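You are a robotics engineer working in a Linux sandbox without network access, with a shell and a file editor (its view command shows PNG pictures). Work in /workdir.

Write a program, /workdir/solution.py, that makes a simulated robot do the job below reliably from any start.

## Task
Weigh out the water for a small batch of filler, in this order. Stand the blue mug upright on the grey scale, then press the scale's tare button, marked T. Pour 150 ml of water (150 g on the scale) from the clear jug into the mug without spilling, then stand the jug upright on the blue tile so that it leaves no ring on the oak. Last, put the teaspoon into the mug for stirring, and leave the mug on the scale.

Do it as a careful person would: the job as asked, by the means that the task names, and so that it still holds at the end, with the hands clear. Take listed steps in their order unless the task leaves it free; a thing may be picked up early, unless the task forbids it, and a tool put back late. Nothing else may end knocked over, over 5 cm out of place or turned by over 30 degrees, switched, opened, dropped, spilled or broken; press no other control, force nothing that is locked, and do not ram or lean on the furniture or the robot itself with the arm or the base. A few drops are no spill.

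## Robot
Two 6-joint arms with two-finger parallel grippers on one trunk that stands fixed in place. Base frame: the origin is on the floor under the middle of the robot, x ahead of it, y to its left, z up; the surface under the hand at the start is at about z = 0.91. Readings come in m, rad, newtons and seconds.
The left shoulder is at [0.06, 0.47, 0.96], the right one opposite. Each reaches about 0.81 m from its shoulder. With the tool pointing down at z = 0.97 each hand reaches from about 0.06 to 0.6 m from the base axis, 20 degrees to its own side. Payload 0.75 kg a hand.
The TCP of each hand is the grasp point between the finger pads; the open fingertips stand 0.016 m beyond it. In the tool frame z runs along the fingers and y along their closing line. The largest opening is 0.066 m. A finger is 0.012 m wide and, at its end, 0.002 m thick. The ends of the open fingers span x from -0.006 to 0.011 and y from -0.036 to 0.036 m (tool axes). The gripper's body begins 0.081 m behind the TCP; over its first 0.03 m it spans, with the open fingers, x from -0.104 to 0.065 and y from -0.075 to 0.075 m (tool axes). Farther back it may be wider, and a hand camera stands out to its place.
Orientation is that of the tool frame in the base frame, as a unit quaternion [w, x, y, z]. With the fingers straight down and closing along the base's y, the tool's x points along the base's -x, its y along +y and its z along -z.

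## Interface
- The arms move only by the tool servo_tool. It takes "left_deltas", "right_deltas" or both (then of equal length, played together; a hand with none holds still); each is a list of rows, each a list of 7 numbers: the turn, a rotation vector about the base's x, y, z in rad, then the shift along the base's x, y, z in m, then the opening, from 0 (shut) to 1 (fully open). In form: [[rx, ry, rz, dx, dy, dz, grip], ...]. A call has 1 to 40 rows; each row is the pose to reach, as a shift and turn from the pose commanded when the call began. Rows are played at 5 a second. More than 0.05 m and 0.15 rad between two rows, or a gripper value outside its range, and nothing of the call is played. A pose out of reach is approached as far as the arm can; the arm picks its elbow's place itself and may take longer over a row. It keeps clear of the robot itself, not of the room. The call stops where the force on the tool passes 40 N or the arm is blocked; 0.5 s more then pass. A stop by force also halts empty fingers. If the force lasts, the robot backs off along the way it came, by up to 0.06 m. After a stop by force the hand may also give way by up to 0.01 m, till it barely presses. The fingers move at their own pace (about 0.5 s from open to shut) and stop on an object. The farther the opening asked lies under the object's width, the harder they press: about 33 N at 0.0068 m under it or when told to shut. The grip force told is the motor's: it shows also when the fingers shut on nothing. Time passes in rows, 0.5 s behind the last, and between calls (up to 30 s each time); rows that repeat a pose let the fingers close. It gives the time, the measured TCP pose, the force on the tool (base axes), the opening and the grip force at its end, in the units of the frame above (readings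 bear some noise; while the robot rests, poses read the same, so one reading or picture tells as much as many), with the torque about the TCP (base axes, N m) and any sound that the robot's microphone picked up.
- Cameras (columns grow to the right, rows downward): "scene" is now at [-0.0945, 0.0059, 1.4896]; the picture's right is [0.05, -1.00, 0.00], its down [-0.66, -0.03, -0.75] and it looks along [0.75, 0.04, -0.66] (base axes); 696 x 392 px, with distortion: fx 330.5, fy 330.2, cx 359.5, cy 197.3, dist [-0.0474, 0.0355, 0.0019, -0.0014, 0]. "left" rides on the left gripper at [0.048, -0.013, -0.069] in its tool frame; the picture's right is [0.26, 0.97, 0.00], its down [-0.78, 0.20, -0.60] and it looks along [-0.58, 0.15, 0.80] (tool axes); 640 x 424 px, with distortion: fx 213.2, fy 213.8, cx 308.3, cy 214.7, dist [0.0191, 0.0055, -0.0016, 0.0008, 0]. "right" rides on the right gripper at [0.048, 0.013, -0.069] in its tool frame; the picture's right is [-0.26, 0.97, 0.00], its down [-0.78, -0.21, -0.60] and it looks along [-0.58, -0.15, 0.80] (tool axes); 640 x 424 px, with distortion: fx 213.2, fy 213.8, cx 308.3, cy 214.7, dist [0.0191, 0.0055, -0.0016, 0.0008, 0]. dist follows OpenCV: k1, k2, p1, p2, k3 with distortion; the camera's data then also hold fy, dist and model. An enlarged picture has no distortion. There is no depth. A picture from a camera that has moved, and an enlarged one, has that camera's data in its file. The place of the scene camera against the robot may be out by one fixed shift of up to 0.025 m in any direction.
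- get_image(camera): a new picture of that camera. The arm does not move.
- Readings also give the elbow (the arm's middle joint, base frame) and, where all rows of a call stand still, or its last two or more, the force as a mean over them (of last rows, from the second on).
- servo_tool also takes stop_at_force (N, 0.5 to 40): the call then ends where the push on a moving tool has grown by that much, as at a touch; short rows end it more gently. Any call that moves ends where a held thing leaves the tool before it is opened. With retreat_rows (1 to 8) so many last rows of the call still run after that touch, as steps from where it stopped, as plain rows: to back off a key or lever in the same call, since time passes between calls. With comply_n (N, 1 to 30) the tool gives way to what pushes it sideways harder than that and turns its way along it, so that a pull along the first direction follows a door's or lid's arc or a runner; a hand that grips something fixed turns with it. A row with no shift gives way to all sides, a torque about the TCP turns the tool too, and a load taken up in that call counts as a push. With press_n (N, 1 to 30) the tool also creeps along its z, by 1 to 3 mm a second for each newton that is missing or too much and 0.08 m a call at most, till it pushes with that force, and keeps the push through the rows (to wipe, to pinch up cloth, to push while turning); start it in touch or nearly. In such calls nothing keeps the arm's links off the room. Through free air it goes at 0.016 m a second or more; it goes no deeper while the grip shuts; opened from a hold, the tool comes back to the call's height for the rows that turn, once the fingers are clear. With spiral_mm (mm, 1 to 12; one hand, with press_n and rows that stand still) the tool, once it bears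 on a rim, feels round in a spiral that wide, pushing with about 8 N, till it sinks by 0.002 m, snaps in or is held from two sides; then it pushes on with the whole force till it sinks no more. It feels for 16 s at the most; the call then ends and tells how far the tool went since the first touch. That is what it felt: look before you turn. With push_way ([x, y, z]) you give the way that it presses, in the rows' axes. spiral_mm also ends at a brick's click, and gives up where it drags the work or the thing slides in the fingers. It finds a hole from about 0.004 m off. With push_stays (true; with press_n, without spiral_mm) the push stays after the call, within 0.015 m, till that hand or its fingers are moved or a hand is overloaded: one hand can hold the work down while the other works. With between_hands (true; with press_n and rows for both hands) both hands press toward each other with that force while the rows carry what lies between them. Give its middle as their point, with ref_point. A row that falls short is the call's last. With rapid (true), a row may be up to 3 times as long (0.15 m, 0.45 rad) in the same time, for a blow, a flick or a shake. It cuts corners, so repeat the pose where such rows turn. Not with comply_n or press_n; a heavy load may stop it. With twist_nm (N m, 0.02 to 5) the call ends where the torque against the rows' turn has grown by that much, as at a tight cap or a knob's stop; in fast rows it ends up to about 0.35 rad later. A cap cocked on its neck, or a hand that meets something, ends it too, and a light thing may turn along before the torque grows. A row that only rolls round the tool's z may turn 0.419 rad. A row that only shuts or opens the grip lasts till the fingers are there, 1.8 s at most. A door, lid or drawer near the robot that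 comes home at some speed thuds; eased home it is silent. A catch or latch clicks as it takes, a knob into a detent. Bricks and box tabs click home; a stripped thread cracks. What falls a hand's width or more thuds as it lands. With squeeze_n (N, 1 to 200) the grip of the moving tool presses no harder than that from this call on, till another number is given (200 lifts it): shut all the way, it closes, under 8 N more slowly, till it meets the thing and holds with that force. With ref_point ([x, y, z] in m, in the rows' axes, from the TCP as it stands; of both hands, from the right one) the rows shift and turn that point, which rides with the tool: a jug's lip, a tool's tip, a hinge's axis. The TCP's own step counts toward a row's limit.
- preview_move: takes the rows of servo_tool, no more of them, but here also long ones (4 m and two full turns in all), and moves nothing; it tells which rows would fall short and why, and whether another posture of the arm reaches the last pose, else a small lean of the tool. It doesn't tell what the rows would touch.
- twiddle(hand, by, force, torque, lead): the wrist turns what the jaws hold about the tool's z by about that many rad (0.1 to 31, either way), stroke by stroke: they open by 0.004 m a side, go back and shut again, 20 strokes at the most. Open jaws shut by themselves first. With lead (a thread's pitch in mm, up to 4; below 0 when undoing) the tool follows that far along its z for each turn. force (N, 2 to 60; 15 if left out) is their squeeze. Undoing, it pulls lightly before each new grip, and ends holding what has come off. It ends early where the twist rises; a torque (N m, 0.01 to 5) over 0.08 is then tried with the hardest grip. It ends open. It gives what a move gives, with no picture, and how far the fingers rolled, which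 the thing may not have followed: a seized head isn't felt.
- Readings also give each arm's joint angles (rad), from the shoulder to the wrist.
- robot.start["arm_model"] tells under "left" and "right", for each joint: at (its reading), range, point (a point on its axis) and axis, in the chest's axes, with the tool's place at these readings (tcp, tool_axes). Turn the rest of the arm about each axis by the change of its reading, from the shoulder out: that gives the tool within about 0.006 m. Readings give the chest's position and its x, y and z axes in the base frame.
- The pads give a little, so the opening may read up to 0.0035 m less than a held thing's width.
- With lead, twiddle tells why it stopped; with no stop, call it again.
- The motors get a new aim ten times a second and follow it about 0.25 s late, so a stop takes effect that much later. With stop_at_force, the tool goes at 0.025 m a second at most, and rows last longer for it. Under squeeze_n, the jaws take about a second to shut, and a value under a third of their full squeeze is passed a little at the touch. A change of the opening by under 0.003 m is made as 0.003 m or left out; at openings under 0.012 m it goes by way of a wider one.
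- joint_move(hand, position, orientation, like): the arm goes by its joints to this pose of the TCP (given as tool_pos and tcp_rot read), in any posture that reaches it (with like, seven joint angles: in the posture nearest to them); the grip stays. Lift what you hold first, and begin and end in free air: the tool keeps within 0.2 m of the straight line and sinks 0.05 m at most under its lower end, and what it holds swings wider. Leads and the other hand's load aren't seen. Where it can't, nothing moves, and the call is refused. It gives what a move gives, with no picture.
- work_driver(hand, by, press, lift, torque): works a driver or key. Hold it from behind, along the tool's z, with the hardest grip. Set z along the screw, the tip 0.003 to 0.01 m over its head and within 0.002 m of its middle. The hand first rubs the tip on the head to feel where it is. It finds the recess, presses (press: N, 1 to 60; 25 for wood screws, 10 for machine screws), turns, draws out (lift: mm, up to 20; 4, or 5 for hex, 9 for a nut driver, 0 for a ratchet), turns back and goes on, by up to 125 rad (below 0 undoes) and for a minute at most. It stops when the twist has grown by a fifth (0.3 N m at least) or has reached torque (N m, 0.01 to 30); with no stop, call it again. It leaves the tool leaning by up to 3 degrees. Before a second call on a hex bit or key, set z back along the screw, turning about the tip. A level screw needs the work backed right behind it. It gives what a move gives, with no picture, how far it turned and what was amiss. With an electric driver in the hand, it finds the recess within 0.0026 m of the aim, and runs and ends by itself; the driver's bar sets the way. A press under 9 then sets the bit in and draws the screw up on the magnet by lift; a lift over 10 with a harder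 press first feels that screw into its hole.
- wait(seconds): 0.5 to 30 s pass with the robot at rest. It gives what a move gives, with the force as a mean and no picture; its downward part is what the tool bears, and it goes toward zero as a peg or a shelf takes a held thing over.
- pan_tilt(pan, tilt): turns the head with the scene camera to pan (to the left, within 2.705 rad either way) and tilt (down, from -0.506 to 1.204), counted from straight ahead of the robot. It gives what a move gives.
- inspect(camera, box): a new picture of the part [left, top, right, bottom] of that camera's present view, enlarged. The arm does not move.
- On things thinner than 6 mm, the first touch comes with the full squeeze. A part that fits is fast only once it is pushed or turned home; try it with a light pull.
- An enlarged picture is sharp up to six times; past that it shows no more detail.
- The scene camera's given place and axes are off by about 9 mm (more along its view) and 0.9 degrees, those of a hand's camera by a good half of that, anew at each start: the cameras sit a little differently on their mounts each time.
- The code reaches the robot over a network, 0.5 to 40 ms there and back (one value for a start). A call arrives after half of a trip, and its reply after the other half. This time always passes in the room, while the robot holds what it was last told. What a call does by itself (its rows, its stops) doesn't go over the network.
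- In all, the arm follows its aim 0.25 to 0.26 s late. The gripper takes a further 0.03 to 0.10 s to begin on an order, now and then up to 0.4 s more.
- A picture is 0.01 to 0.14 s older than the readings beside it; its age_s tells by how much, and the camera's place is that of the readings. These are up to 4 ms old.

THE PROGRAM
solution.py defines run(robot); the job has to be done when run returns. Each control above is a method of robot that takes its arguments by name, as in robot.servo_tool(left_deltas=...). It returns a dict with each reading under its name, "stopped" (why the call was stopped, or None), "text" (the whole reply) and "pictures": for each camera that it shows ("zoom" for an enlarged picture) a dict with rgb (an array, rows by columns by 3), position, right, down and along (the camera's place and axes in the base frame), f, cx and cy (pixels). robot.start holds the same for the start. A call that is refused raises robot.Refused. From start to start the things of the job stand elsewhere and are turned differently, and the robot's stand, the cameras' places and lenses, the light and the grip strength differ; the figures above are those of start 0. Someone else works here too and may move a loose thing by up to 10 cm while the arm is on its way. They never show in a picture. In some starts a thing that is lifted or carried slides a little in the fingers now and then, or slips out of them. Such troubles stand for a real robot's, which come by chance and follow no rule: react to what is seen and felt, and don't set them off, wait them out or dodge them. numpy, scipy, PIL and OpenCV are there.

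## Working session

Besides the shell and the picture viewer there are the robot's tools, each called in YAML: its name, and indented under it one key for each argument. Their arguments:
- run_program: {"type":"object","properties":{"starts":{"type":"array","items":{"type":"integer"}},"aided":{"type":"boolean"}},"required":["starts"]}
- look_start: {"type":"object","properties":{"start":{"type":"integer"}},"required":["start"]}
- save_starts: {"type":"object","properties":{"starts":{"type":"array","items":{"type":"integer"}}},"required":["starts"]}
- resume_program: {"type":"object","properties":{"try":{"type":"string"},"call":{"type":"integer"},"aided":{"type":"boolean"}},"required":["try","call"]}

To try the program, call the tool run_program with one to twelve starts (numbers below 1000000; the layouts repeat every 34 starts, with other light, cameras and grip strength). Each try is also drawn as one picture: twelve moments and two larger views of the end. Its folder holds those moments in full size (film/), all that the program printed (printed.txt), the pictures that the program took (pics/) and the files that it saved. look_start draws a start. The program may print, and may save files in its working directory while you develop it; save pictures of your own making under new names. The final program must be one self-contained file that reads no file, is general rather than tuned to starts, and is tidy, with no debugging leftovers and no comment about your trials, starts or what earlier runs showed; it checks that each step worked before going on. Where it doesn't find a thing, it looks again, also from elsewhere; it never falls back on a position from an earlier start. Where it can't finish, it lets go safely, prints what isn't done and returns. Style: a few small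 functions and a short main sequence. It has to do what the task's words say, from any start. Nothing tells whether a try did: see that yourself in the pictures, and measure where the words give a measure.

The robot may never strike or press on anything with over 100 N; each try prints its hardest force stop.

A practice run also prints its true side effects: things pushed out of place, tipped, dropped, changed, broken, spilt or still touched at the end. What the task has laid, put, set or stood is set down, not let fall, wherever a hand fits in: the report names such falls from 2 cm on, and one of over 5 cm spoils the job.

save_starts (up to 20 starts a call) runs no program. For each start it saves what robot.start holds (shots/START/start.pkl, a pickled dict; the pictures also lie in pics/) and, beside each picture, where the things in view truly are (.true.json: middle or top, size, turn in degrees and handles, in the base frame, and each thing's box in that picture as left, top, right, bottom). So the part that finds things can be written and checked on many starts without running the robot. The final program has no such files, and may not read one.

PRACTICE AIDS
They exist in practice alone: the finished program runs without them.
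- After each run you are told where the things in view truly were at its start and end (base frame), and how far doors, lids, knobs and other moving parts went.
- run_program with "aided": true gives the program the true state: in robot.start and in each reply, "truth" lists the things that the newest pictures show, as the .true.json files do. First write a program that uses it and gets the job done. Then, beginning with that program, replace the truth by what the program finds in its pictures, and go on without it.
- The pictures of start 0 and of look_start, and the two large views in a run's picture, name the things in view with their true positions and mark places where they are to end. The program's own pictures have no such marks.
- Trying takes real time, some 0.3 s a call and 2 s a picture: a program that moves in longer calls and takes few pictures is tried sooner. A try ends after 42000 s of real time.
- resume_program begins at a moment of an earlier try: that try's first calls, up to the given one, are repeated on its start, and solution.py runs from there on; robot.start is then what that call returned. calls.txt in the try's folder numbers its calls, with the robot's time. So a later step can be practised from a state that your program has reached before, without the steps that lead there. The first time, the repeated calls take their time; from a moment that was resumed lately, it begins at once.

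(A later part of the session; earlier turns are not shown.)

View /workdir/runs/054_start110/film.png

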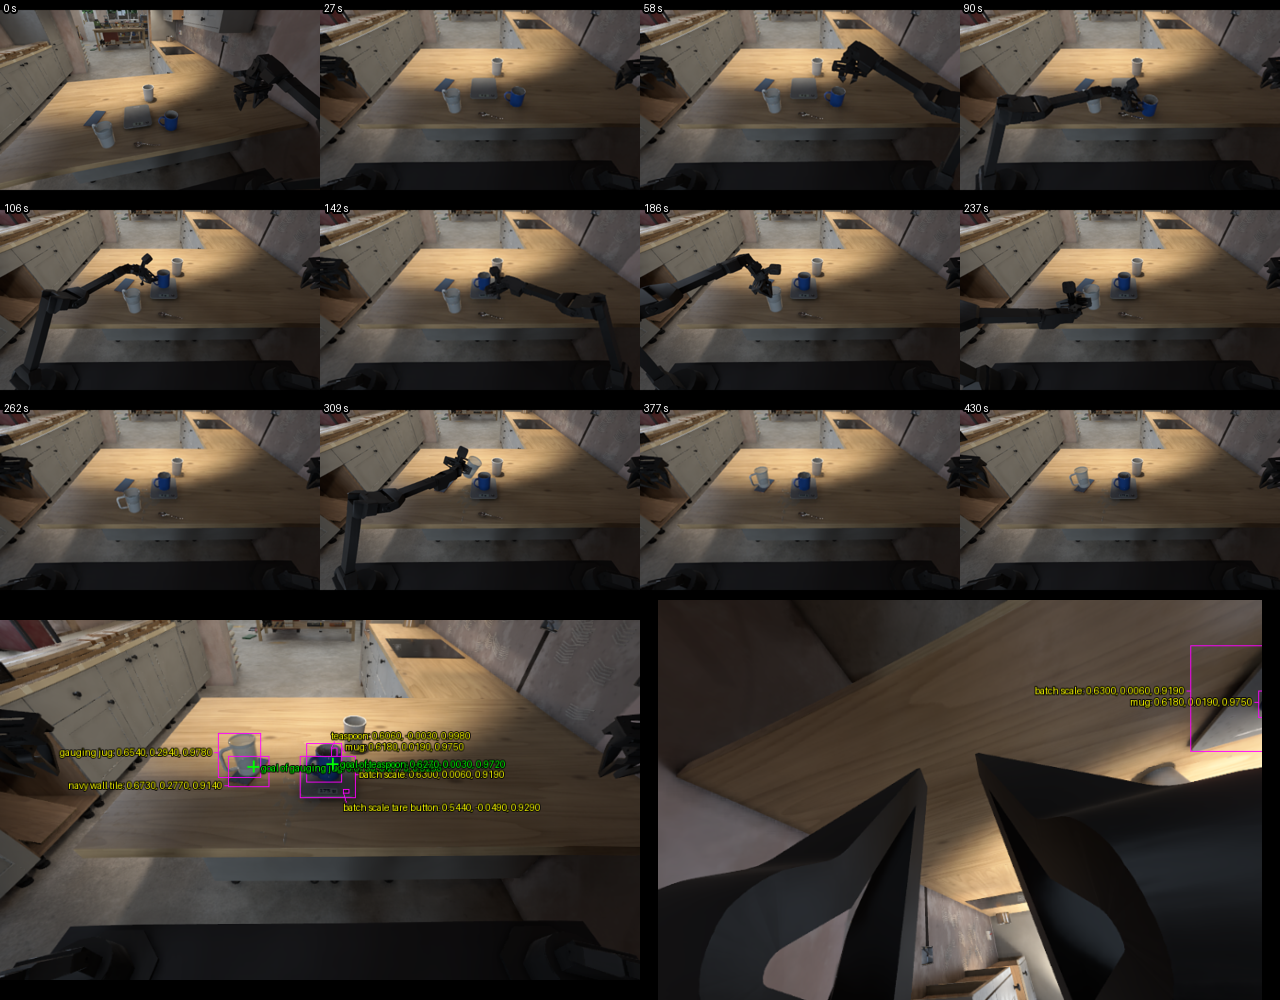

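```bash
cd /workdir && ls runs | tail -30 && wc -l parts/*.py && cat /tmp/mix.txt | tail -50
```

```text
049_start7
049_start8
049_start9
050_start10
051_start10
052_start10
053_start10
053_start103
053_start106
053_start13
053_start17
053_start19
053_start34
053_start37
053_start43
053_start52
053_start69
053_start71
054_start108
054_start109
054_start110
054_start111
054_start112
054_start113
054_start114
054_start115
054_start116
054_start117
054_start17
054_start19
  117 parts/p1.py
  218 parts/p2.py
  247 parts/p3.py
  184 parts/p4.py
  301 parts/p5.py
  244 parts/p6.py
  404 parts/p7.py
 1715 total
 4/1 sc(0.66 -0.00 45) mu(0.71 -0.23 149) ju(0.51 0.17 24) ti(0.72 0.28 79) sp(0.41 0.08 96) FAIL tare: there is no way to press the tare button  ['prbu:-1000'] 1s
 5/1 sc(0.60 0.01 94) mu(0.47 -0.19 -51) ju(0.42 0.20 56) ti(0.68 0.27 -164) sp(0.38 -0.06 -41) ok  ['prbu:5'] 9s
 8/1 sc(0.67 0.01 126) mu(0.73 -0.27 -38) ju(0.57 0.35 -168) ti(0.73 0.29 -0) sp(0.44 -0.02 80) ok  ['prbu:3'] 8s
17/1 sc(0.62 -0.11 155) mu(0.54 -0.32 139) ju(0.47 0.10 70) ti(0.70 0.14 -42) sp(0.39 -0.18 -48) FAIL tare: there is no way to press the tare button  ['prbu:-1000'] 2s
 0/2 sc(0.55 -0.05 64) mu(0.60 -0.31 135) ju(0.34 0.15 129) ti(0.69 0.20 -170) sp(0.33 0.03 161) FAIL tare: there is no way to press the tare button  ['prbu:-1000'] 1s
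 1/2 sc(0.68 -0.12 -147) mu(0.73 -0.38 -165) ju(0.63 0.17 -178) ti(0.74 0.16 -78) sp(0.46 -0.14 76) FAIL pour: there is no way to take the jug  ['taju:-1000'] 6s
 3/2 sc(0.57 0.00 83) mu(0.57 -0.20 158) ju(0.39 0.24 67) ti(0.68 0.25 74) sp(0.33 -0.00 9) ok  ['prbu:3'] 6s
 8/2 sc(0.63 -0.02 -163) mu(0.60 -0.28 -20) ju(0.43 0.20 -144) ti(0.73 0.28 -20) sp(0.42 0.02 76) ok  ['taju:6', 'popo:6'] 24s
13/2 sc(0.56 -0.10 29) mu(0.61 -0.34 10) ju(0.44 0.07 -89) ti(0.71 0.13 -119) sp(0.41 -0.19 -53) FAIL pour: there is no way to take the jug  ['taju:-1000'] 10s
17/2 sc(0.58 -0.10 32) mu(0.64 -0.36 55) ju(0.45 0.15 -16) ti(0.60 0.28 -121) sp(0.43 -0.10 128) ok  ['taju:3', 'popo:3'] 24s
19/2 sc(0.52 -0.18 -54) mu(0.43 -0.45 62) ju(0.42 0.14 175) ti(0.59 0.11 22) sp(0.29 -0.15 18) ok  ['taju:5', 'popo:5'] 27s
 1/3 sc(0.66 -0.13 -26) mu(0.69 -0.38 15) ju(0.49 0.05 107) ti(0.69 0.24 -87) sp(0.41 -0.05 156) FAIL pour: there is no way to take the jug  ['taju:-1000'] 4s
 0/3 sc(0.54 -0.06 91) mu(0.58 -0.32 -110) ju(0.44 0.18 108) ti(0.66 0.21 150) sp(0.30 -0.11 2) ok  ['prbu:3'] 14s
 5/3 sc(0.61 -0.00 -162) mu(0.52 -0.20 -174) ju(0.46 0.22 -132) ti(0.68 0.36 47) sp(0.39 -0.07 -123) ok  ['taju:6', 'popo:6'] 32s
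 8/3 sc(0.65 0.01 -89) mu(0.65 -0.18 -81) ju(0.61 0.21 -81) ti(0.75 0.28 180) sp(0.42 -0.03 -82) ok  ['taju:6', 'popo:6'] 22s
18/3 sc(0.64 0.04 169) mu(0.61 -0.18 -154) ju(0.50 0.23 -72) ti(0.77 0.30 -157) sp(0.43 0.09 -51) FAIL tare: there is no way to press the tare button  ['prbu:-1000'] 1s
19/3 sc(0.56 -0.20 101) mu(0.54 -0.56 -113) ju(0.42 -0.02 -97) ti(0.63 0.07 14) sp(0.33 -0.15 55) ok  ['prbu:6'] 13s
 2/4 sc(0.56 0.11 25) mu(0.49 -0.14 78) ju(0.38 0.31 -177) ti(0.63 0.33 -107) sp(0.35 0.04 -4) ok  ['prbu:3'] 24s
19/4 sc(0.52 -0.17 57) mu(0.55 -0.43 125) ju(0.33 0.11 -94) ti(0.69 0.13 171) sp(0.28 -0.26 135) ok  ['taju:5', 'popo:5'] 13s
 8/5 sc(0.62 0.03 -175) mu(0.61 -0.24 -128) ju(0.47 0.23 123) ti(0.77 0.28 49) sp(0.40 -0.04 -80) ok  ['taju:6', 'popo:6'] 7s
12/5 sc(0.59 -0.04 84) mu(0.42 -0.24 177) ju(0.44 0.16 -97) ti(0.72 0.23 -40) sp(0.37 -0.09 96) FAIL tare: there is no way to press the tare button  ['prbu:-1000'] 2s
17/5 sc(0.61 -0.10 53) mu(0.59 -0.37 76) ju(0.42 0.14 121) ti(0.71 0.15 116) sp(0.42 -0.13 60) FAIL tare: there is no way to press the tare button  ['prbu:-1000'] 2s
16/5 sc(0.55 -0.01 161) mu(0.58 -0.28 -102) ju(0.36 0.16 -112) ti(0.66 0.31 24) sp(0.31 -0.03 16) ok  ['taju:6', 'popo:6'] 14s
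 1/6 sc(0.66 -0.11 -85) mu(0.73 -0.32 -36) ju(0.49 0.07 174) ti(0.70 0.27 99) sp(0.41 -0.14 -35) ok  ['taju:7', 'popo:7'] 11s
 4/6 sc(0.62 -0.01 89) mu(0.54 -0.18 177) ju(0.44 0.19 -96) ti(0.69 0.25 -170) sp(0.42 0.03 39) FAIL tare: there is no way to press the tare button  ['prbu:-1000'] 1s
 3/6 sc(0.57 0.01 142) mu(0.42 -0.23 54) ju(0.43 0.26 -173) ti(0.64 0.38 -169) sp(0.36 0.09 -158) ok  ['popo:3'] 8s
11/6 sc(0.59 0.05 18) mu(0.62 -0.23 138) ju(0.42 0.32 -5) ti(0.73 0.28 125) sp(0.42 -0.11 -10) FAIL tare: there is no way to press the tare button  ['prbu:-1000'] 1s
12/6 sc(0.58 -0.04 144) mu(0.44 -0.25 -158) ju(0.43 0.14 -171) ti(0.66 0.22 26) sp(0.42 -0.08 77) ok  ['popo:4'] 9s
 1/7 sc(0.66 -0.10 -114) mu(0.62 -0.46 155) ju(0.49 0.11 168) ti(0.75 0.24 45) sp(0.40 -0.03 42) ok  ['taju:4', 'popo:4'] 6s
 8/7 sc(0.64 0.03 73) mu(0.57 -0.21 -104) ju(0.62 0.30 -76) ti(0.80 0.33 105) sp(0.43 -0.07 -103) FAIL tare: there is no way to press the tare button  ['prbu:-1000'] 1s
10/7 sc(0.51 -0.03 62) mu(0.50 -0.30 -136) ju(0.35 0.31 113) ti(0.56 0.26 -72) sp(0.32 0.05 -97) ok  ['prbu:3'] 7s
18/7 sc(0.68 0.07 -111) mu(0.51 -0.13 -137) ju(0.59 0.29 137) ti(0.76 0.24 12) sp(0.42 0.03 98) FAIL stand_mug: there is no way to take the mug  ['tamu:-1000'] 2s
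 1/8 sc(0.64 -0.11 153) mu(0.51 -0.38 -170) ju(0.44 0.13 -69) ti(0.72 0.23 87) sp(0.39 -0.22 37) FAIL tare: there is no way to press the tare button  ['prbu:-1000'] 2s
 4/8 sc(0.67 -0.00 -77) mu(0.55 -0.20 -148) ju(0.48 0.21 171) ti(0.72 0.36 43) sp(0.43 -0.05 173) ok  ['tasp:6', 'remu:6'] 6s
12/8 sc(0.59 -0.01 95) mu(0.61 -0.26 174) ju(0.47 0.24 33) ti(0.67 0.25 -65) sp(0.43 -0.17 134) ok  ['prbu:6'] 4s
146 of 160 falls mean 30 >50: 0.02 >70: 0.00 n 74
```

```bash
cd /workdir && cat parts/p7.py
```

```text
# ------------------------------------------------------------------------------------- handling

def look_round(arm):
    """Bring a free hand to two views of the table and yield at each."""
    side = np.sign(SHOULDER[arm.side][1])
    ahead = outward(arm, arm.table.things.get('scale', flat(0.55, 0, 0)))
    arm.opening = WIDEST
    for swing in (0.0, 0.5 * side):
        arm.travel(tool(put(flat(*SHOULDER[arm.side][:2], ahead - swing / 2), [0.42, 0, 0.225]), ahead + swing, 1.15), 0.02)
        yield arm.look()


def seek(table, name):
    """Look for a thing near its last place, else anywhere, else with the hands' cameras; True if it was found."""
    if name in table.things and table.update(name) or table.search(name, table):
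        return True
    for arm in table.arms:
        if not arm.load:
            found = any(table.search(name, arm) for _ in look_round(arm))
            arm.park()
            if found:
                return True
    return False


def find(table, name):
    if not seek(table, name):
        raise Trouble(f'the {name} was not found')


def confirm(arm, name):
    """With the hand close to a thing, make sure that it is still where the map has it."""
    pose = arm.table.things[name]
    views = [arm.table.zoom(hull_of(name, pose, 0.045), name), arm.look()]
    shares = [(view, share) for view in views for share in [match(view, name, pose)] if share is not None]
    faint = shares and np.mean([share for _, share in shares + shares[:1]]) < 0.3
    if faint or any(share < 0.55 and strayed(view, name, pose, share) for view, share in shares[:1]):
        raise Trouble(f'the {name} is no longer where it was')
    return views


def take(arm, name, grasp):
    """Close in on a thing, grip it and lift it."""
    things, pose = arm.table.things, arm.table.things[name] @ grasp.pose
    arm.opening, arm.climb = grasp.opening, grasp.climb
    arm.travel(hover(arm, pose))
    views = confirm(arm, name)
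    if name in HANDLE:
        turned = spin(views, name, things[name], 0.09)
        if abs(gap(things[name], turned)[5]) > 0.16:
            things[name] = turned
            raise Trouble(f'the handle of the {name} points elsewhere')
    arm.follow([backed(pose, 0.035, arm.climb)], 0.01)
    confirm(arm, name)
    if name == 'spoon':
        arm.descend(pose)
        arm.relax()
        arm.grip(grasp.opening)
    else:
        arm.follow([pose], 0.01)
    confirm(arm, name)
    arm.grip(0)
    if not 0.001 < arm.width() < 0.018:
        arm.grip(grasp.opening)
        raise Trouble(f'the {arm.side} hand has missed the {name}')
    arm.home = things.pop(name)
    arm.load, arm.hold = name, inv(grasp.pose) if name == 'spoon' else inv(arm.pose()) @ arm.home
    arm.hoist()
    if name in RADIUS and (arm.pose() @ arm.hold)[2, 2] < np.cos(0.4):
        raise Slid(f'the {name} hangs askew in the {arm.side} hand')


def release(arm, opening):
    arm.load = None
    arm.relax()
    arm.grip(opening)
    arm.follow([backed(arm.pose(), 0.075, arm.climb)], 0.01, 0.03)
    arm.climb = 1


def set_down(arm, place, support=None, within=None):
    """Stand the load at a place and let go; given a distance within, set it again where it is farther off."""
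    table, name = arm.table, arm.load
    arm.travel(shift(z=0.02) @ place @ inv(arm.hold))
    if support:
        confirm(arm, support)
    if arm.track() > 0.012:
        arm.travel(shift(z=0.02) @ place @ inv(arm.hold))
    for again in (True, True, False):
        arm.descend(place @ inv(arm.hold))
        if not (again and within) or abs((arm.pose() @ arm.hold)[2, 3] - place[2, 3]) > 0.008:
            break
        view = table.zoom(hull_of(name, place, 0.04))
        seen, share = refine(view, name, place, [0.006, 0.006, 0, 0.04, 0.04, 0.05], [7, 4, 3, 2, 2])
        if share < 0.4 or size((seen - place)[:2, 3]) < within:
            break
        arm.hold = inv(arm.pose()) @ seen
        arm.relax()
        arm.follow([shift(z=0.016) @ arm.pose()], 0.008, 0.006)
    table.things[name] = place
    release(arm, 0.034)


def bring_round(table, name, grasp):
    """Set a thing down again so that it is handier for this grasp; a vessel is lifted by its rim."""
    for arm in sorted(table.arms, key=lambda arm: size(table.things[name][:3, 3] - SHOULDER[arm.side])):
        places = handy_places(arm, name, grasp)
        change = gap(table.things[name], places[0][0])
        if size(change[:3]) < 0.02 and size(change[3:]) < 0.3:
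            return

        def turnings(arm, hold):
            return islice((entry for entry in placings(arm, name, hold, places, 'table') if entry[0] > 0.002), 6)

        plan = top(grips([arm], name, ['rim', 'far rim'] if name in RADIUS else ['stem'], [turnings]))[2]
        if plan:
            take(arm, name, plan[1])
            set_down(arm, best(turnings(arm, arm.hold), f'turn the {name}'))
            arm.park()
            return find(table, name)


def fetch(table, name, kinds, uses):
    """Get a thing into a hand, held in one of these ways so that it can be put to these uses. Gives the arm."""
    for arm in table.arms:
        if arm.load == name:
            return arm
    find(table, name)
    options = list(grips(table.arms, name, kinds, uses))
    if top(options)[0] < 0.01 and not (name == 'jug' and table.wet):
        bring_round(table, name, grasps(name, kinds[0])[0][0])
        options = grips(table.arms, name, kinds, uses)
    arm, grasp = best(options, f'take the {name}')
    take(arm, name, grasp)
    return arm


def read_scale(table, eyes, clearness=0.78):
    """The grams on the display, read by the first eye that can; that eye is put first."""
    scale, cameras = table.things['scale'], []
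    for eye in list(eyes):
        view = eye.zoom(display_corners(scale, 0.016), finest=2500)
        share, grams = read_display(view, scale)
        if share > clearness and grams > table.grams - 8:
            eyes.sort(key=lambda other: other is not eye)
            return grams
        cameras.append(view.camera[:3, 3])
    table.blind_spots += cameras
    raise Trouble("the scale can't be read")


def watch(arm, busy):
    """Bring a free hand to where its camera sees the display well, clear of these balls. Gives the reading."""
    arm.opening = WIDEST
    for clearness in (0.88, 0.86, 0.83, 0.78):
        arm.travel(best(lookouts(arm, busy), 'see the display'), 0.02)
        arm.look()
        with suppress(Trouble):
            return read_scale(arm.table, [arm], clearness)
    raise Trouble("the scale can't be read")


def weigh(table):
    """Read the scale while both hands are free and parked, by a hand's camera if the head can't."""
    with suppress(Trouble):
        return read_scale(table, [table])
    arm = max(table.arms, key=lambda arm: sum(top(lookouts(arm, arm.other().balls()))[:2]))
    grams = watch(arm, arm.other().balls())
    arm.park()
    return grams


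def stream(arm, pose_at, tilt, eyes):
    """Tilt the jug on steadily and tip it back just in time. Gives the steepest tilt.

    The flow is kept brisk to the end, since a slow one runs down the outside of the jug.
    """
    table, before, pause = arm.table, arm.table.grams, np.inf
    pace = np.clip((TARGET - before) / 15, 0.5, 1)
    try:
        while pause > 0.92:
            tilt += pace * TILT_STEP
            if tilt > 1.6:
                raise Trouble('the jug has run dry')
            arm.play([arm.joints_for(pose_at(tilt))])
            if pause == np.inf:
                arm.settle(0.005)
            table.grams = read_scale(table, eyes)
            if table.grams > before + 1:
                pause = ((TARGET - table.grams) / pace - AFTERFLOW) / EBB
        time.sleep(max(pause, 0))
    finally:
        if arm.load:
            arm.play([arm.joints_for(pose_at(tilt - back)) for back in (0.11, 0.2)])
    return tilt


# ---------------------------------------------------------------------------------------- steps

def survey(table):
    """find the things"""
    for arm in table.arms:
        arm.park()
    table.face()
    for name in ('scale', 'mug', 'jug', 'tile'):
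        find(table, name)
        if name in ('scale', 'tile') and table.views:
            table.level()
    table.search('cup', table)
    table.search('spoon', table)
    for arm in table.arms:
        list(look_round(arm))
        arm.park()


def stand_mug(table):
    """stand the mug on the scale"""
    find(table, 'scale')
    if not stands_on(table, 'mug'):
        arm = fetch(table, 'mug', ['handle', 'rim'], [scale_places])
        set_down(arm, best(scale_places(arm, arm.hold), 'reach the scale'), 'scale')
        arm.park()
    if not stands_on(table, 'mug'):
        raise Trouble('the mug is not on the scale')


def stands_on(table, name, inset=0.029):
    """True if a vessel's middle lies over its base, at least this far from the edge."""
    find(table, name)
    return lies_on(BASE[name], table.things[BASE[name]], table.things[name][:3, 3], inset)


def tare(table):
    """tare the scale"""
    stand_mug(table)
    for push in (2.5, 5, 9):
        arm, pose = best(presses(table.arms, table.things), 'press the tare button')
        arm.opening = 0
        arm.travel(backed(pose, 0.05))
        confirm(arm, 'scale')
        arm.follow([shift(z=0.014) @ pose])
        confirm(arm, 'scale')
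        arm.descend(pose, push)
        arm.follow([shift(z=0.02) @ pose, backed(pose, 0.07)], within=0.03)
        arm.park()
        if weigh(table) == 0:
            return
    raise Trouble('the scale does not show zero')


def pour(table):
    """pour the water"""
    find(table, 'mug')
    arm = fetch(table, 'jug', ['loop'], [pours, tile_places])
    find(table, 'mug')
    way, lip, busy = best(watched_pours(arm), 'pour')
    eyes, steepest = [table, arm], 0.6

    def pose_at(tilt):
        return pouring(arm, way, lip, tilt) @ inv(arm.hold)

    if busy is not None:
        watch(arm.other(), busy)
        eyes.insert(0, arm.other())
    arm.travel(pose_at(0))
    confirm(arm, 'mug')
    arm.check_hold()
    try:
        arm.follow([pose_at(tilt) for tilt in (0.2, 0.4, 0.55)], 0.012)
        table.grams, table.wet = read_scale(table, eyes), True
        while table.grams < TARGET - 5:
            arm.check_hold()
            arm.follow([pose_at(max(steepest - 0.12, 0.6))], 0.012, 0.003)
            steepest = stream(arm, pose_at, max(steepest - 0.1, 0.6), eyes)
            table.reply = table.robot.wait(seconds=1.5)
            table.grams = read_scale(table, eyes)
    finally:
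        if arm.load:
            tilt = np.arccos(min((arm.pose() @ arm.hold)[2, 2], 1))
            arm.follow([pose_at(tilt * k) for k in (0.8, 0.6, 0.4, 0.2, 0)], within=0.01)
    if busy is not None:
        arm.other().park()


def stand_jug(table):
    """stand the jug on the tile"""
    find(table, 'tile')
    allowance = np.zeros(2)
    for _ in range(3):
        if 'jug' in table.things and stands_on(table, 'jug', 0.0325):
            return
        arm = fetch(table, 'jug', ['loop'], [tile_places])
        place = best(tile_places(arm, arm.hold), 'reach the tile')
        set_down(arm, shift(*allowance) @ place, 'tile', 0.0025)
        arm.park()
        find(table, 'jug')
        allowance = np.clip(allowance + 0.6 * (place - table.things['jug'])[:2, 3], -0.005, 0.005)
    if not stands_on(table, 'jug'):
        raise Trouble('the jug is not on the tile')


def add_spoon(table):
    """put the teaspoon into the mug"""
    find(table, 'mug')
    if 'spoon' not in table.things and bears_spoon(table) and not seek(table, 'spoon'):
        return
    arm = fetch(table, 'spoon', ['stem'], [dips])
    pose = best(dips(arm, arm.hold), 'reach into the mug')
    arm.travel(shift(z=0.11) @ pose)
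    confirm(arm, 'mug')
    try:
        for height in (0.11, 0.085, 0.06, 0.03):
            arm.follow([shift(z=height) @ pose], 0.008, 0.004)
    except Trouble:
        arm.follow([shift(z=0.11) @ pose], 0.01, 0.02)
        raise
    with suppress(Stopped):
        for height in (0.014, 0):
            arm.follow([shift(z=height) @ pose], 0.008, 0.004)
    release(arm, 0.024)
    arm.park()
    if not (bears_spoon(table) and stands_on(table, 'mug')) or table.search('spoon', table):
        raise Trouble('the spoon is not in the mug')


def bears_spoon(table):
    return weigh(table) > table.grams + 12


def put_back(arm):
    """Stand the load where it came from; a wet jug goes on the tile.

    A vessel that has swung so far that the hand would have to point upward is left to rock onto its foot.
    """
    table, name = arm.table, arm.load
    arm.track()
    arm.hoist()
    if name == 'jug' and table.wet:
        set_down(arm, best(tile_places(arm, arm.hold), 'reach the tile'), 'tile', 0.0025)
    else:
        lean = max(np.arcsin((arm.home @ inv(arm.hold))[2, 2]) - 0.05, 0)
        set_down(arm, arm.home @ shift(-0.036) @ rot('y', -lean) @ shift(0.036))
        table.things[name] = arm.home


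def recover(table, trouble):
    """Put back what is held, but for a wet jug that sits firmly, clear the hands away and map the table anew."""
    for arm in table.arms:
        if arm.load and (isinstance(trouble, Slid) or not (arm.load == 'jug' and table.wet)):
            put_back(arm)
        elif not arm.load and arm.pose()[2, 3] < TABLE + 0.2:
            release(arm, max(arm.opening, 0.03))
        if not arm.load:
            arm.park()
    for name in list(table.things):
        if not table.update(name):
            table.search(name, table)


def let_go(arm):
    """Put down what is still held, in its place if there is a way and else right below, and clear the hand away."""
    for _ in range(2):
        with suppress(Exception):
            if arm.load:
                put_back(arm)
    with suppress(Exception):
        if arm.load:
            arm.descend(shift(z=-arm.headroom()) @ arm.pose())
    with suppress(Exception):
        if arm.load or arm.pose()[2, 3] < TABLE + 0.2:
            release(arm, 0.034)
        arm.park()


def attempt(step, table):
    """Try a step a few times; True once it is done."""
    last = None
    for _ in range(8):
        try:
            if last:
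                recover(table, last)
            step(table)
            return True
        except Exception as trouble:
            print(f'Trying to {step.__doc__}: {trouble}.')
            last = trouble
    return False


def run(robot):
    table = Table(robot)
    for side in ('left', 'right'):
        Arm(robot, side, table)
    steps = [survey, stand_mug, tare, pour, stand_jug, add_spoon]
    while steps and attempt(steps[0], table):
        del steps[0]
    if steps:
        for arm in table.arms:
            let_go(arm)
        print('Not done:', '; '.join(step.__doc__ for step in steps))
    else:
        print(f'Done, with {table.grams} g of water in the mug.')
```

```bash
cd /workdir && cat parts/p1.py parts/p2.py
```

```text
"""Weigh out the water for a batch of filler.

The head camera maps the table, each hand's camera tells where that hand truly is in the map, and
every move is planned against the map. The pour is steered by reading the scale's display.
Poses are 4x4 matrices; a thing's frame stands at its foot, with x along its handle or length.
"""
import time
from collections import namedtuple
from contextlib import suppress
from itertools import islice, product

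import cv2
import numpy as np
from scipy.linalg import block_diag
from scipy.spatial.transform import Rotation

TARGET = 150  # grams of water
TILT_STEP = 0.026  # rad by which the jug is tilted between two readings
EBB = 11  # grams a second that go on flowing while the jug is held still
AFTERFLOW = 6.5  # grams that arrive while it is tipped back
TABLE = 0.91
TURN = 2 * np.pi
RADIUS = dict(mug=0.039, jug=0.0425, cup=0.0435)
HEIGHT = dict(mug=0.095, jug=0.12, cup=0.113, scale=0.018, tile=0.008, spoon=0.014)
HALF = dict(scale=(0.085, 0.11), tile=(0.075, 0.0375), spoon=(0.07, 0.015))
BASE = dict(mug='scale', jug='tile', spoon='scale')
BUTTON = np.array([0.055, -0.086, 0.021])
DISPLAY = np.array([0.0, -0.085, 0.018])


class Trouble(Exception):
    """A step can't be finished."""


class Stopped(Trouble):
    """The robot has cut a move short."""


class Slid(Trouble):
    """The load has moved in the fingers."""


# ------------------------------------------------------------------------------------- geometry

def rot(axis, angle):
    """The pose turned about x, y or z."""
    i, j = dict(x=(1, 2), y=(2, 0), z=(0, 1))[axis]
    pose = np.eye(4)
    pose[i, i] = pose[j, j] = np.cos(angle)
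    pose[j, i], pose[i, j] = np.sin(angle), -np.sin(angle)
    return pose


def shift(x=0.0, y=0.0, z=0.0):
    pose = np.eye(4)
    pose[:3, 3] = x, y, z
    return pose


def inv(pose):
    return np.linalg.inv(pose)


def flat(x, y, yaw, z=TABLE):
    return shift(x, y, z) @ rot('z', yaw)


def heading(vector):
    return np.arctan2(vector[1], vector[0])


def put(pose, points):
    return np.asarray(points) @ pose[:3, :3].T + pose[:3, 3]


def nudge(pose, step):
    """The pose shifted by step[:3] and turned about its own origin by step[3:], in base axes."""
    moved = shift(*(pose[:3, 3] + step[:3]))
    moved[:3, :3] = cv2.Rodrigues(np.array(step[3:6], float))[0] @ pose[:3, :3]
    return moved


def gap(start, end):
    """The step that nudges start into end."""
    turn = Rotation.from_matrix(end[:3, :3] @ start[:3, :3].T)
    return np.r_[end[:3, 3] - start[:3, 3], turn.as_rotvec()]


def size(vector):
    return np.linalg.norm(vector, axis=-1)


def arc(radius, z, count, first=0.0, last=TURN):
    angles = np.linspace(first, last, count)
    return np.c_[radius * np.cos(angles), radius * np.sin(angles), np.full(count, z)]


def grid(*axes):
    return np.array(list(product(*axes)), float)


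def through(corners, step):
    """Evenly spaced points on the polyline through the corners."""
    corners = np.asarray(corners, float)
    run = np.r_[0, np.cumsum(size(np.diff(corners, axis=0)))]
    marks = np.linspace(0, run[-1], max(2, round(run[-1] / step) + 1))
    return np.stack([np.interp(marks, run, column) for column in corners.T], 1)


def outline(length, width, corner, z, step):
    """A rectangle with rounded corners, counter-clockwise."""
    bends = [arc(corner, z, 5, k * TURN / 4, (k + 1) * TURN / 4)
             + [sx * (length / 2 - corner), sy * (width / 2 - corner), 0]
             for k, (sx, sy) in enumerate([(1, 1), (-1, 1), (-1, -1), (1, -1)])]
    return through(np.vstack(bends + [bends[0][:1]]), step)


# --------------------------------------------------------------------------------------- shapes
# An edge is a row of point and tangent. Which edges show depends on the eye's place.

HANDLE = dict(
    mug=through([[0.042, 0, 0.076], [0.054, 0, 0.08], [0.066, 0, 0.074], [0.0725, 0, 0.058],
                 [0.069, 0, 0.04], [0.059, 0, 0.026], [0.043, 0, 0.016]], 0.006),
    jug=through([[0.043, 0, 0.104], [0.069, 0, 0.103], [0.079, 0, 0.092], [0.0775, 0, 0.04],
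                 [0.068, 0, 0.028], [0.04, 0, 0.025]], 0.006))
WALL = dict(mug=(0.039, 0.039), jug=(0.0343, 0.0388), cup=(0.0345, 0.04))
SPOON_BOWL = arc(1, 0, 25) * [0.0225, 0.0145, 0] + [0.048, 0, 0.009]
SPOON_SIDE = through([[-0.068, 0.004, 0.001], [-0.05, 0.0045, 0.001], [-0.03, 0.004, 0.003],
                      [0.0, 0.0026, 0.009], [0.02, 0.002, 0.012]], 0.006)
SPOON_END = arc(0.004, 0.001, 7, 1.9, 4.4) - [0.066, 0, 0]
SCALE_TOP = outline(0.17, 0.22, 0.02, 0.0175, 0.009)
SCALE_FACE = [outline(0.06, 0.024, 0.0005, 0, 0.004) + DISPLAY, arc(0.009, -0.0015, 13) + BUTTON]
TILE_TOP = outline(0.15, 0.075, 0.0005, 0.008, 0.008)


def curves(*lines):
    return np.vstack([np.c_[line, np.gradient(line, axis=0)] for line in lines])


def carried(pose, edges):
    return np.c_[put(pose, edges[:, :3]), edges[:, 3:] @ pose[:3, :3].T]


def plate_edges(top, low, eye):
    edges = curves(top)
    facing = (eye[0] - edges[:, 0]) * edges[:, 4] > (eye[1] - edges[:, 1]) * edges[:, 3]
    edges[facing, 2] = low
    return edges


def wall_edges(name, eye):
    (foot, top), height, front = WALL[name], HEIGHT[name], heading(eye)
    half = np.arccos(np.clip((foot + (top - foot) * eye[2] / height) / size(eye[:2]), 0.01, 0.9))
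    low, high = arc(foot, 0, 2, front - half, front + half), arc(top, height, 2, front - half, front + half)
    sides = np.linspace(low, high, 16)[1:-1]
    return curves(sides[:, 0], sides[:, 1],
                  arc(RADIUS[name] - 0.0007, height - 0.0007, 20, front + 1.6, front + 4.68),
                  arc(RADIUS[name] - 0.0018, height, 14 if name == 'mug' else 6, front - 1.3, front + 1.3),
                  arc(foot - 0.0008 * (name == 'mug'), 0.0015, 14, front - half + 0.2, front + half - 0.2))


def handle_edges(name, eye):
    middle = HANDLE[name]
    across = np.cross(np.gradient(middle, axis=0), eye - middle)
    across *= np.array([0.005, 0.007, 0.005]) / size(across)[:, None]
    edges = curves(middle + across, middle - across)
    if name == 'mug':
        edges[hidden_by('mug', np.eye(4), edges[:, :3], eye), 2] = 10
    return edges


def hidden_by(name, pose, points, eye, more=0.0):
    """Which points a vessel hides from the eye."""
    points, eye = put(inv(pose), points), put(inv(pose), eye)
    rays = (eye - points) / size((eye - points)[:, :2])[:, None]
    nearest = -(points * rays)[:, :2].sum(1)
    chord = nearest ** 2 - size(points[:, :2]) ** 2 + (RADIUS[name] + more) ** 2
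    entry = nearest - np.sqrt(np.abs(chord))
    return (chord > 0) & (nearest > 0) & (points[:, 2] + entry * rays[:, 2] < HEIGHT[name] + more)


def edges_of(name, pose, camera, handle=True):
    """The edges of a thing at this pose, in the base frame."""
    eye = put(inv(pose), camera[:3, 3])
    if name == 'scale':
        edges = np.vstack([plate_edges(SCALE_TOP, 0.011, eye), curves(*SCALE_FACE)])
    elif name == 'tile':
        edges = plate_edges(TILE_TOP, 0.005, eye)
    elif name == 'spoon':
        edges = curves(SPOON_BOWL, SPOON_SIDE, SPOON_SIDE * [1, -1, 1], SPOON_END)
    elif handle and name in HANDLE:
        edges = np.vstack([wall_edges(name, eye), handle_edges(name, eye)])
    else:
        edges = wall_edges(name, eye)
    return carried(pose, edges)


def patch_of(name):
    """Points on a thing and points just beside it; a vessel is taken to face the camera with its x."""
    if name in RADIUS:
        foot, top = WALL[name]
        wall = [arc(foot + (top - foot) * k, HEIGHT[name] * k, 5, -1.1, 1.1) for k in (0.1, 0.35, 0.6, 0.85)]
        beside = [grid([0], [-top - 0.01, top + 0.01], HEIGHT[name] * np.array([0.3, 0.55, 0.8])),
                  arc(foot + 0.012, 0, 6, -1.3, 1.3), arc(top + 0.012, HEIGHT[name], 6, 1.9, 4.4)]
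        return np.vstack(wall), np.vstack(beside)
    if name == 'spoon':
        bowl, stem = SPOON_BOWL[:-1:2] - [0.048, 0, 0], SPOON_SIDE[::2] * [1, 0, 1] - [0.048, 0, 0]
        return (np.vstack([bowl * [0.75, 0.7, 1], stem]),
                np.vstack([bowl[[0, 1, 2, 3, 4, 8, 9, 10, 11]] * [1.4, 1.7, 1], stem + [0, 0.014, 0],
                           stem - [0, 0.014, 0]]))
    length, width = (0.17, 0.22) if name == 'scale' else (0.15, 0.075)
    inner, outer = (outline(length + more, width + more, 0.02, HEIGHT[name] / 2, 0.025) for more in (-0.025, 0.025))
    return np.vstack([inner, inner[::3] * [0.5, 0.4, 1]]), outer


# ------------------------------------------------------------------------------------- pictures

class View:
    """A picture with its camera. The mask marks what is hidden in it."""

    def __init__(self, picture, finest=1e4):
        scale = min(1.0, finest / picture['f'])
        self.rgb = cv2.resize(picture['rgb'], None, fx=scale, fy=scale, interpolation=cv2.INTER_AREA)
        self.focal = np.array([picture['f'], picture.get('fy', picture['f'])]) * scale
        self.centre = (np.array([picture['cx'], picture['cy']]) + 0.5) * scale - 0.5
        self.lens = picture.get('dist', np.zeros(5))
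        self.camera = shift(*picture['position'])
        axes = np.c_[picture['right'], picture['down'], picture['along']]
        self.camera[:3, :3] = Rotation.from_matrix(axes).as_matrix()
        log = cv2.GaussianBlur(np.log(self.rgb.astype(np.float32) + 8), (0, 0), 0.8)
        self.colour = log @ np.float32([[0.33, -1.6, -1.2], [0.34, 0, 2.4], [0.33, 1.6, -1.2]])
        self.extent = np.array(self.rgb.shape[1::-1])
        self.mask, self.oak = np.zeros(self.rgb.shape[:2], np.uint8), 0.0

    def project(self, points, camera=None):
        camera = self.camera if camera is None else camera
        local = (np.asarray(points) - camera[:3, 3]) @ camera[:3, :3]
        x, y = (local[..., k] / np.maximum(local[..., 2], 1e-3) for k in (0, 1))
        k1, k2, p1, p2, _ = self.lens
        r = np.minimum(x * x + y * y, 6)
        bulge = 1 + k1 * r + k2 * r * r
        pixels = np.stack([x * bulge + 2 * p1 * x * y + p2 * (r + 2 * x * x),
                           y * bulge + 2 * p2 * x * y + p1 * (r + 2 * y * y)], -1)
        return np.clip(pixels * self.focal + self.centre, -5000, 5000)

    def box_round(self, points):
        pixels = self.project(points)
        half = self.extent / 2 * np.clip((np.ptp(pixels, axis=0) / self.extent).max(), 1 / 6, 1)
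        middle = np.clip((pixels.min(0) + pixels.max(0)) / 2, half, self.extent - half)
        return [int(k) for k in (*(middle - half), *(middle + half))]

    def sample(self, image, pixels):
        pixels = np.float32(pixels).reshape(len(pixels), -1, 2)
        return cv2.remap(image, pixels, None, cv2.INTER_LINEAR, borderMode=cv2.BORDER_REPLICATE)

    def find_oak(self):
        """Note how blue the bare table looks."""
        pixels = self.project(grid(np.arange(0.3, 0.7, 0.01), np.arange(-0.4, 0.4, 0.01), [TABLE]))
        seen = self.sample(self.colour, pixels)[self.shows(pixels), 0, 1]
        self.oak = np.median(seen) if len(seen) else 0.0

    def shows(self, pixels):
        inside = ((pixels > 3) & (pixels < self.extent - 4)).all(-1)
        return inside & (self.sample(self.mask, pixels).reshape(inside.shape) == 0)

    def hide(self, points):
        cv2.fillConvexPoly(self.mask, cv2.convexHull(np.int32(self.project(points))), 1)

    def hide_balls(self, balls):
        depths = put(inv(self.camera), balls[:, :3])[:, 2]
        for pixel, radius, depth in zip(self.project(balls[:, :3]), balls[:, 3], depths):
            if depth > 0.1:
                cv2.circle(self.mask, (int(pixel[0]), int(pixel[1])), int(self.focal[0] * (radius + 0.003) / depth), 1, -1)

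    def trace(self, edges, camera=None):
        """Where the edges lie in the picture, and their normals there."""
        pixels = self.project(edges[..., :3], camera)
        along = self.project(edges[..., :3] + 0.01 * edges[..., 3:], camera) - pixels
        return pixels, along[..., ::-1] * [1, -1] / (size(along)[..., None] + 1e-12)

    def agreement(self, pixels, normals, blur=1.0, unseen=0.0):
        """For each of several guesses, how well the picture's edges run with the guessed ones."""
        smooth = cv2.GaussianBlur(self.colour, (0, 0), blur) * blur
        dx, dy = (self.sample(cv2.Sobel(smooth, -1, *way) / 8, pixels) for way in ((1, 0), (0, 1)))
        nx, ny = normals[..., :1], normals[..., 1:]
        across, along = size(dx * nx + dy * ny), size(dx * ny - dy * nx)
        return np.where(self.shows(pixels), (across - along) / (across + along + 0.05), unseen).mean(1)

    def snap(self, pixels, normals, reach):
        """The strongest edge near each pixel, and how far it is to be trusted."""
        steps = np.arange(-reach - 1, reach + 1.01, 0.5)
        line = pixels[:, None] + steps[:, None] * normals[:, None]
        along = normals[:, None, ::-1] * [1, -1]
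        profile = sum(self.sample(self.colour, line + k * along) for k in (-1.5, 0, 1.5)) / 3
        slope, steps = size(profile[:, 4:] - profile[:, :-4]), steps[2:-2]
        best = np.clip((slope * np.exp(-0.8 * (steps / reach) ** 2)).argmax(1), 1, len(steps) - 2)
        before, peak, after = (slope[np.arange(len(best)), best + k] for k in (-1, 0, 1))
        offset = steps[best] + np.clip((after - before) / np.maximum(2 * peak - before - after, 1e-6), -2, 2) / 4
        return pixels + offset[:, None] * normals, self.shows(pixels) * np.minimum(peak / 0.12, 1)


def fit_edges(views, model, spread, reaches, start=None):
    """Fit x, known to lie near 0 within spread, so that model(x, i) = (camera, edges) matches view i.

    Gives x, the share of the visible edge points that match, their number, and the covariance of x.
    """
    spread = np.asarray(spread, float)
    x = np.zeros(len(spread)) if start is None else np.array(start, float)

    def traced(x):
        return [view.trace(*model(x, i)[::-1]) for i, view in enumerate(views)]

    for reach in reaches:
        traces = traced(x)
        normals = np.vstack([normal for _, normal in traces])
        snaps = [view.snap(*trace, reach) for view, trace in zip(views, traces)]
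        found, trust = (np.concatenate(part) for part in zip(*snaps))

        def misfit(x):
            return ((np.vstack([pixels for pixels, _ in traced(x)]) - found) * normals).sum(1) * trust

        blur = np.concatenate([view.focal[0] * 0.0005 / size(edges[:, :3] - camera[:3, 3])
                               for i, view in enumerate(views) for camera, edges in [model(x, i)]])
        miss, noise = misfit(x), np.hypot(max(0.35, reach / 5), blur)
        slopes = np.stack([(misfit(x + 1e-4 * step) - miss) / 1e-4 for step in np.diag(spread)], 1)
        slopes[np.abs(slopes).max(1) > 3000] = 0
        for _ in range(4):
            weight = 1 / (noise ** 2 + miss ** 2)
            normal = slopes.T @ (weight[:, None] * slopes) + np.eye(len(x))
            x = x - spread * np.linalg.solve(normal, slopes.T @ (weight * miss) + x / spread)
            miss = misfit(x)
    matches = np.sum((np.abs(miss) < np.hypot(0.7, blur) * trust) & (trust > 0.5))
    return x, matches / max(np.sum(trust > 0), 20), matches, np.linalg.inv(normal) * np.outer(spread, spread)
```

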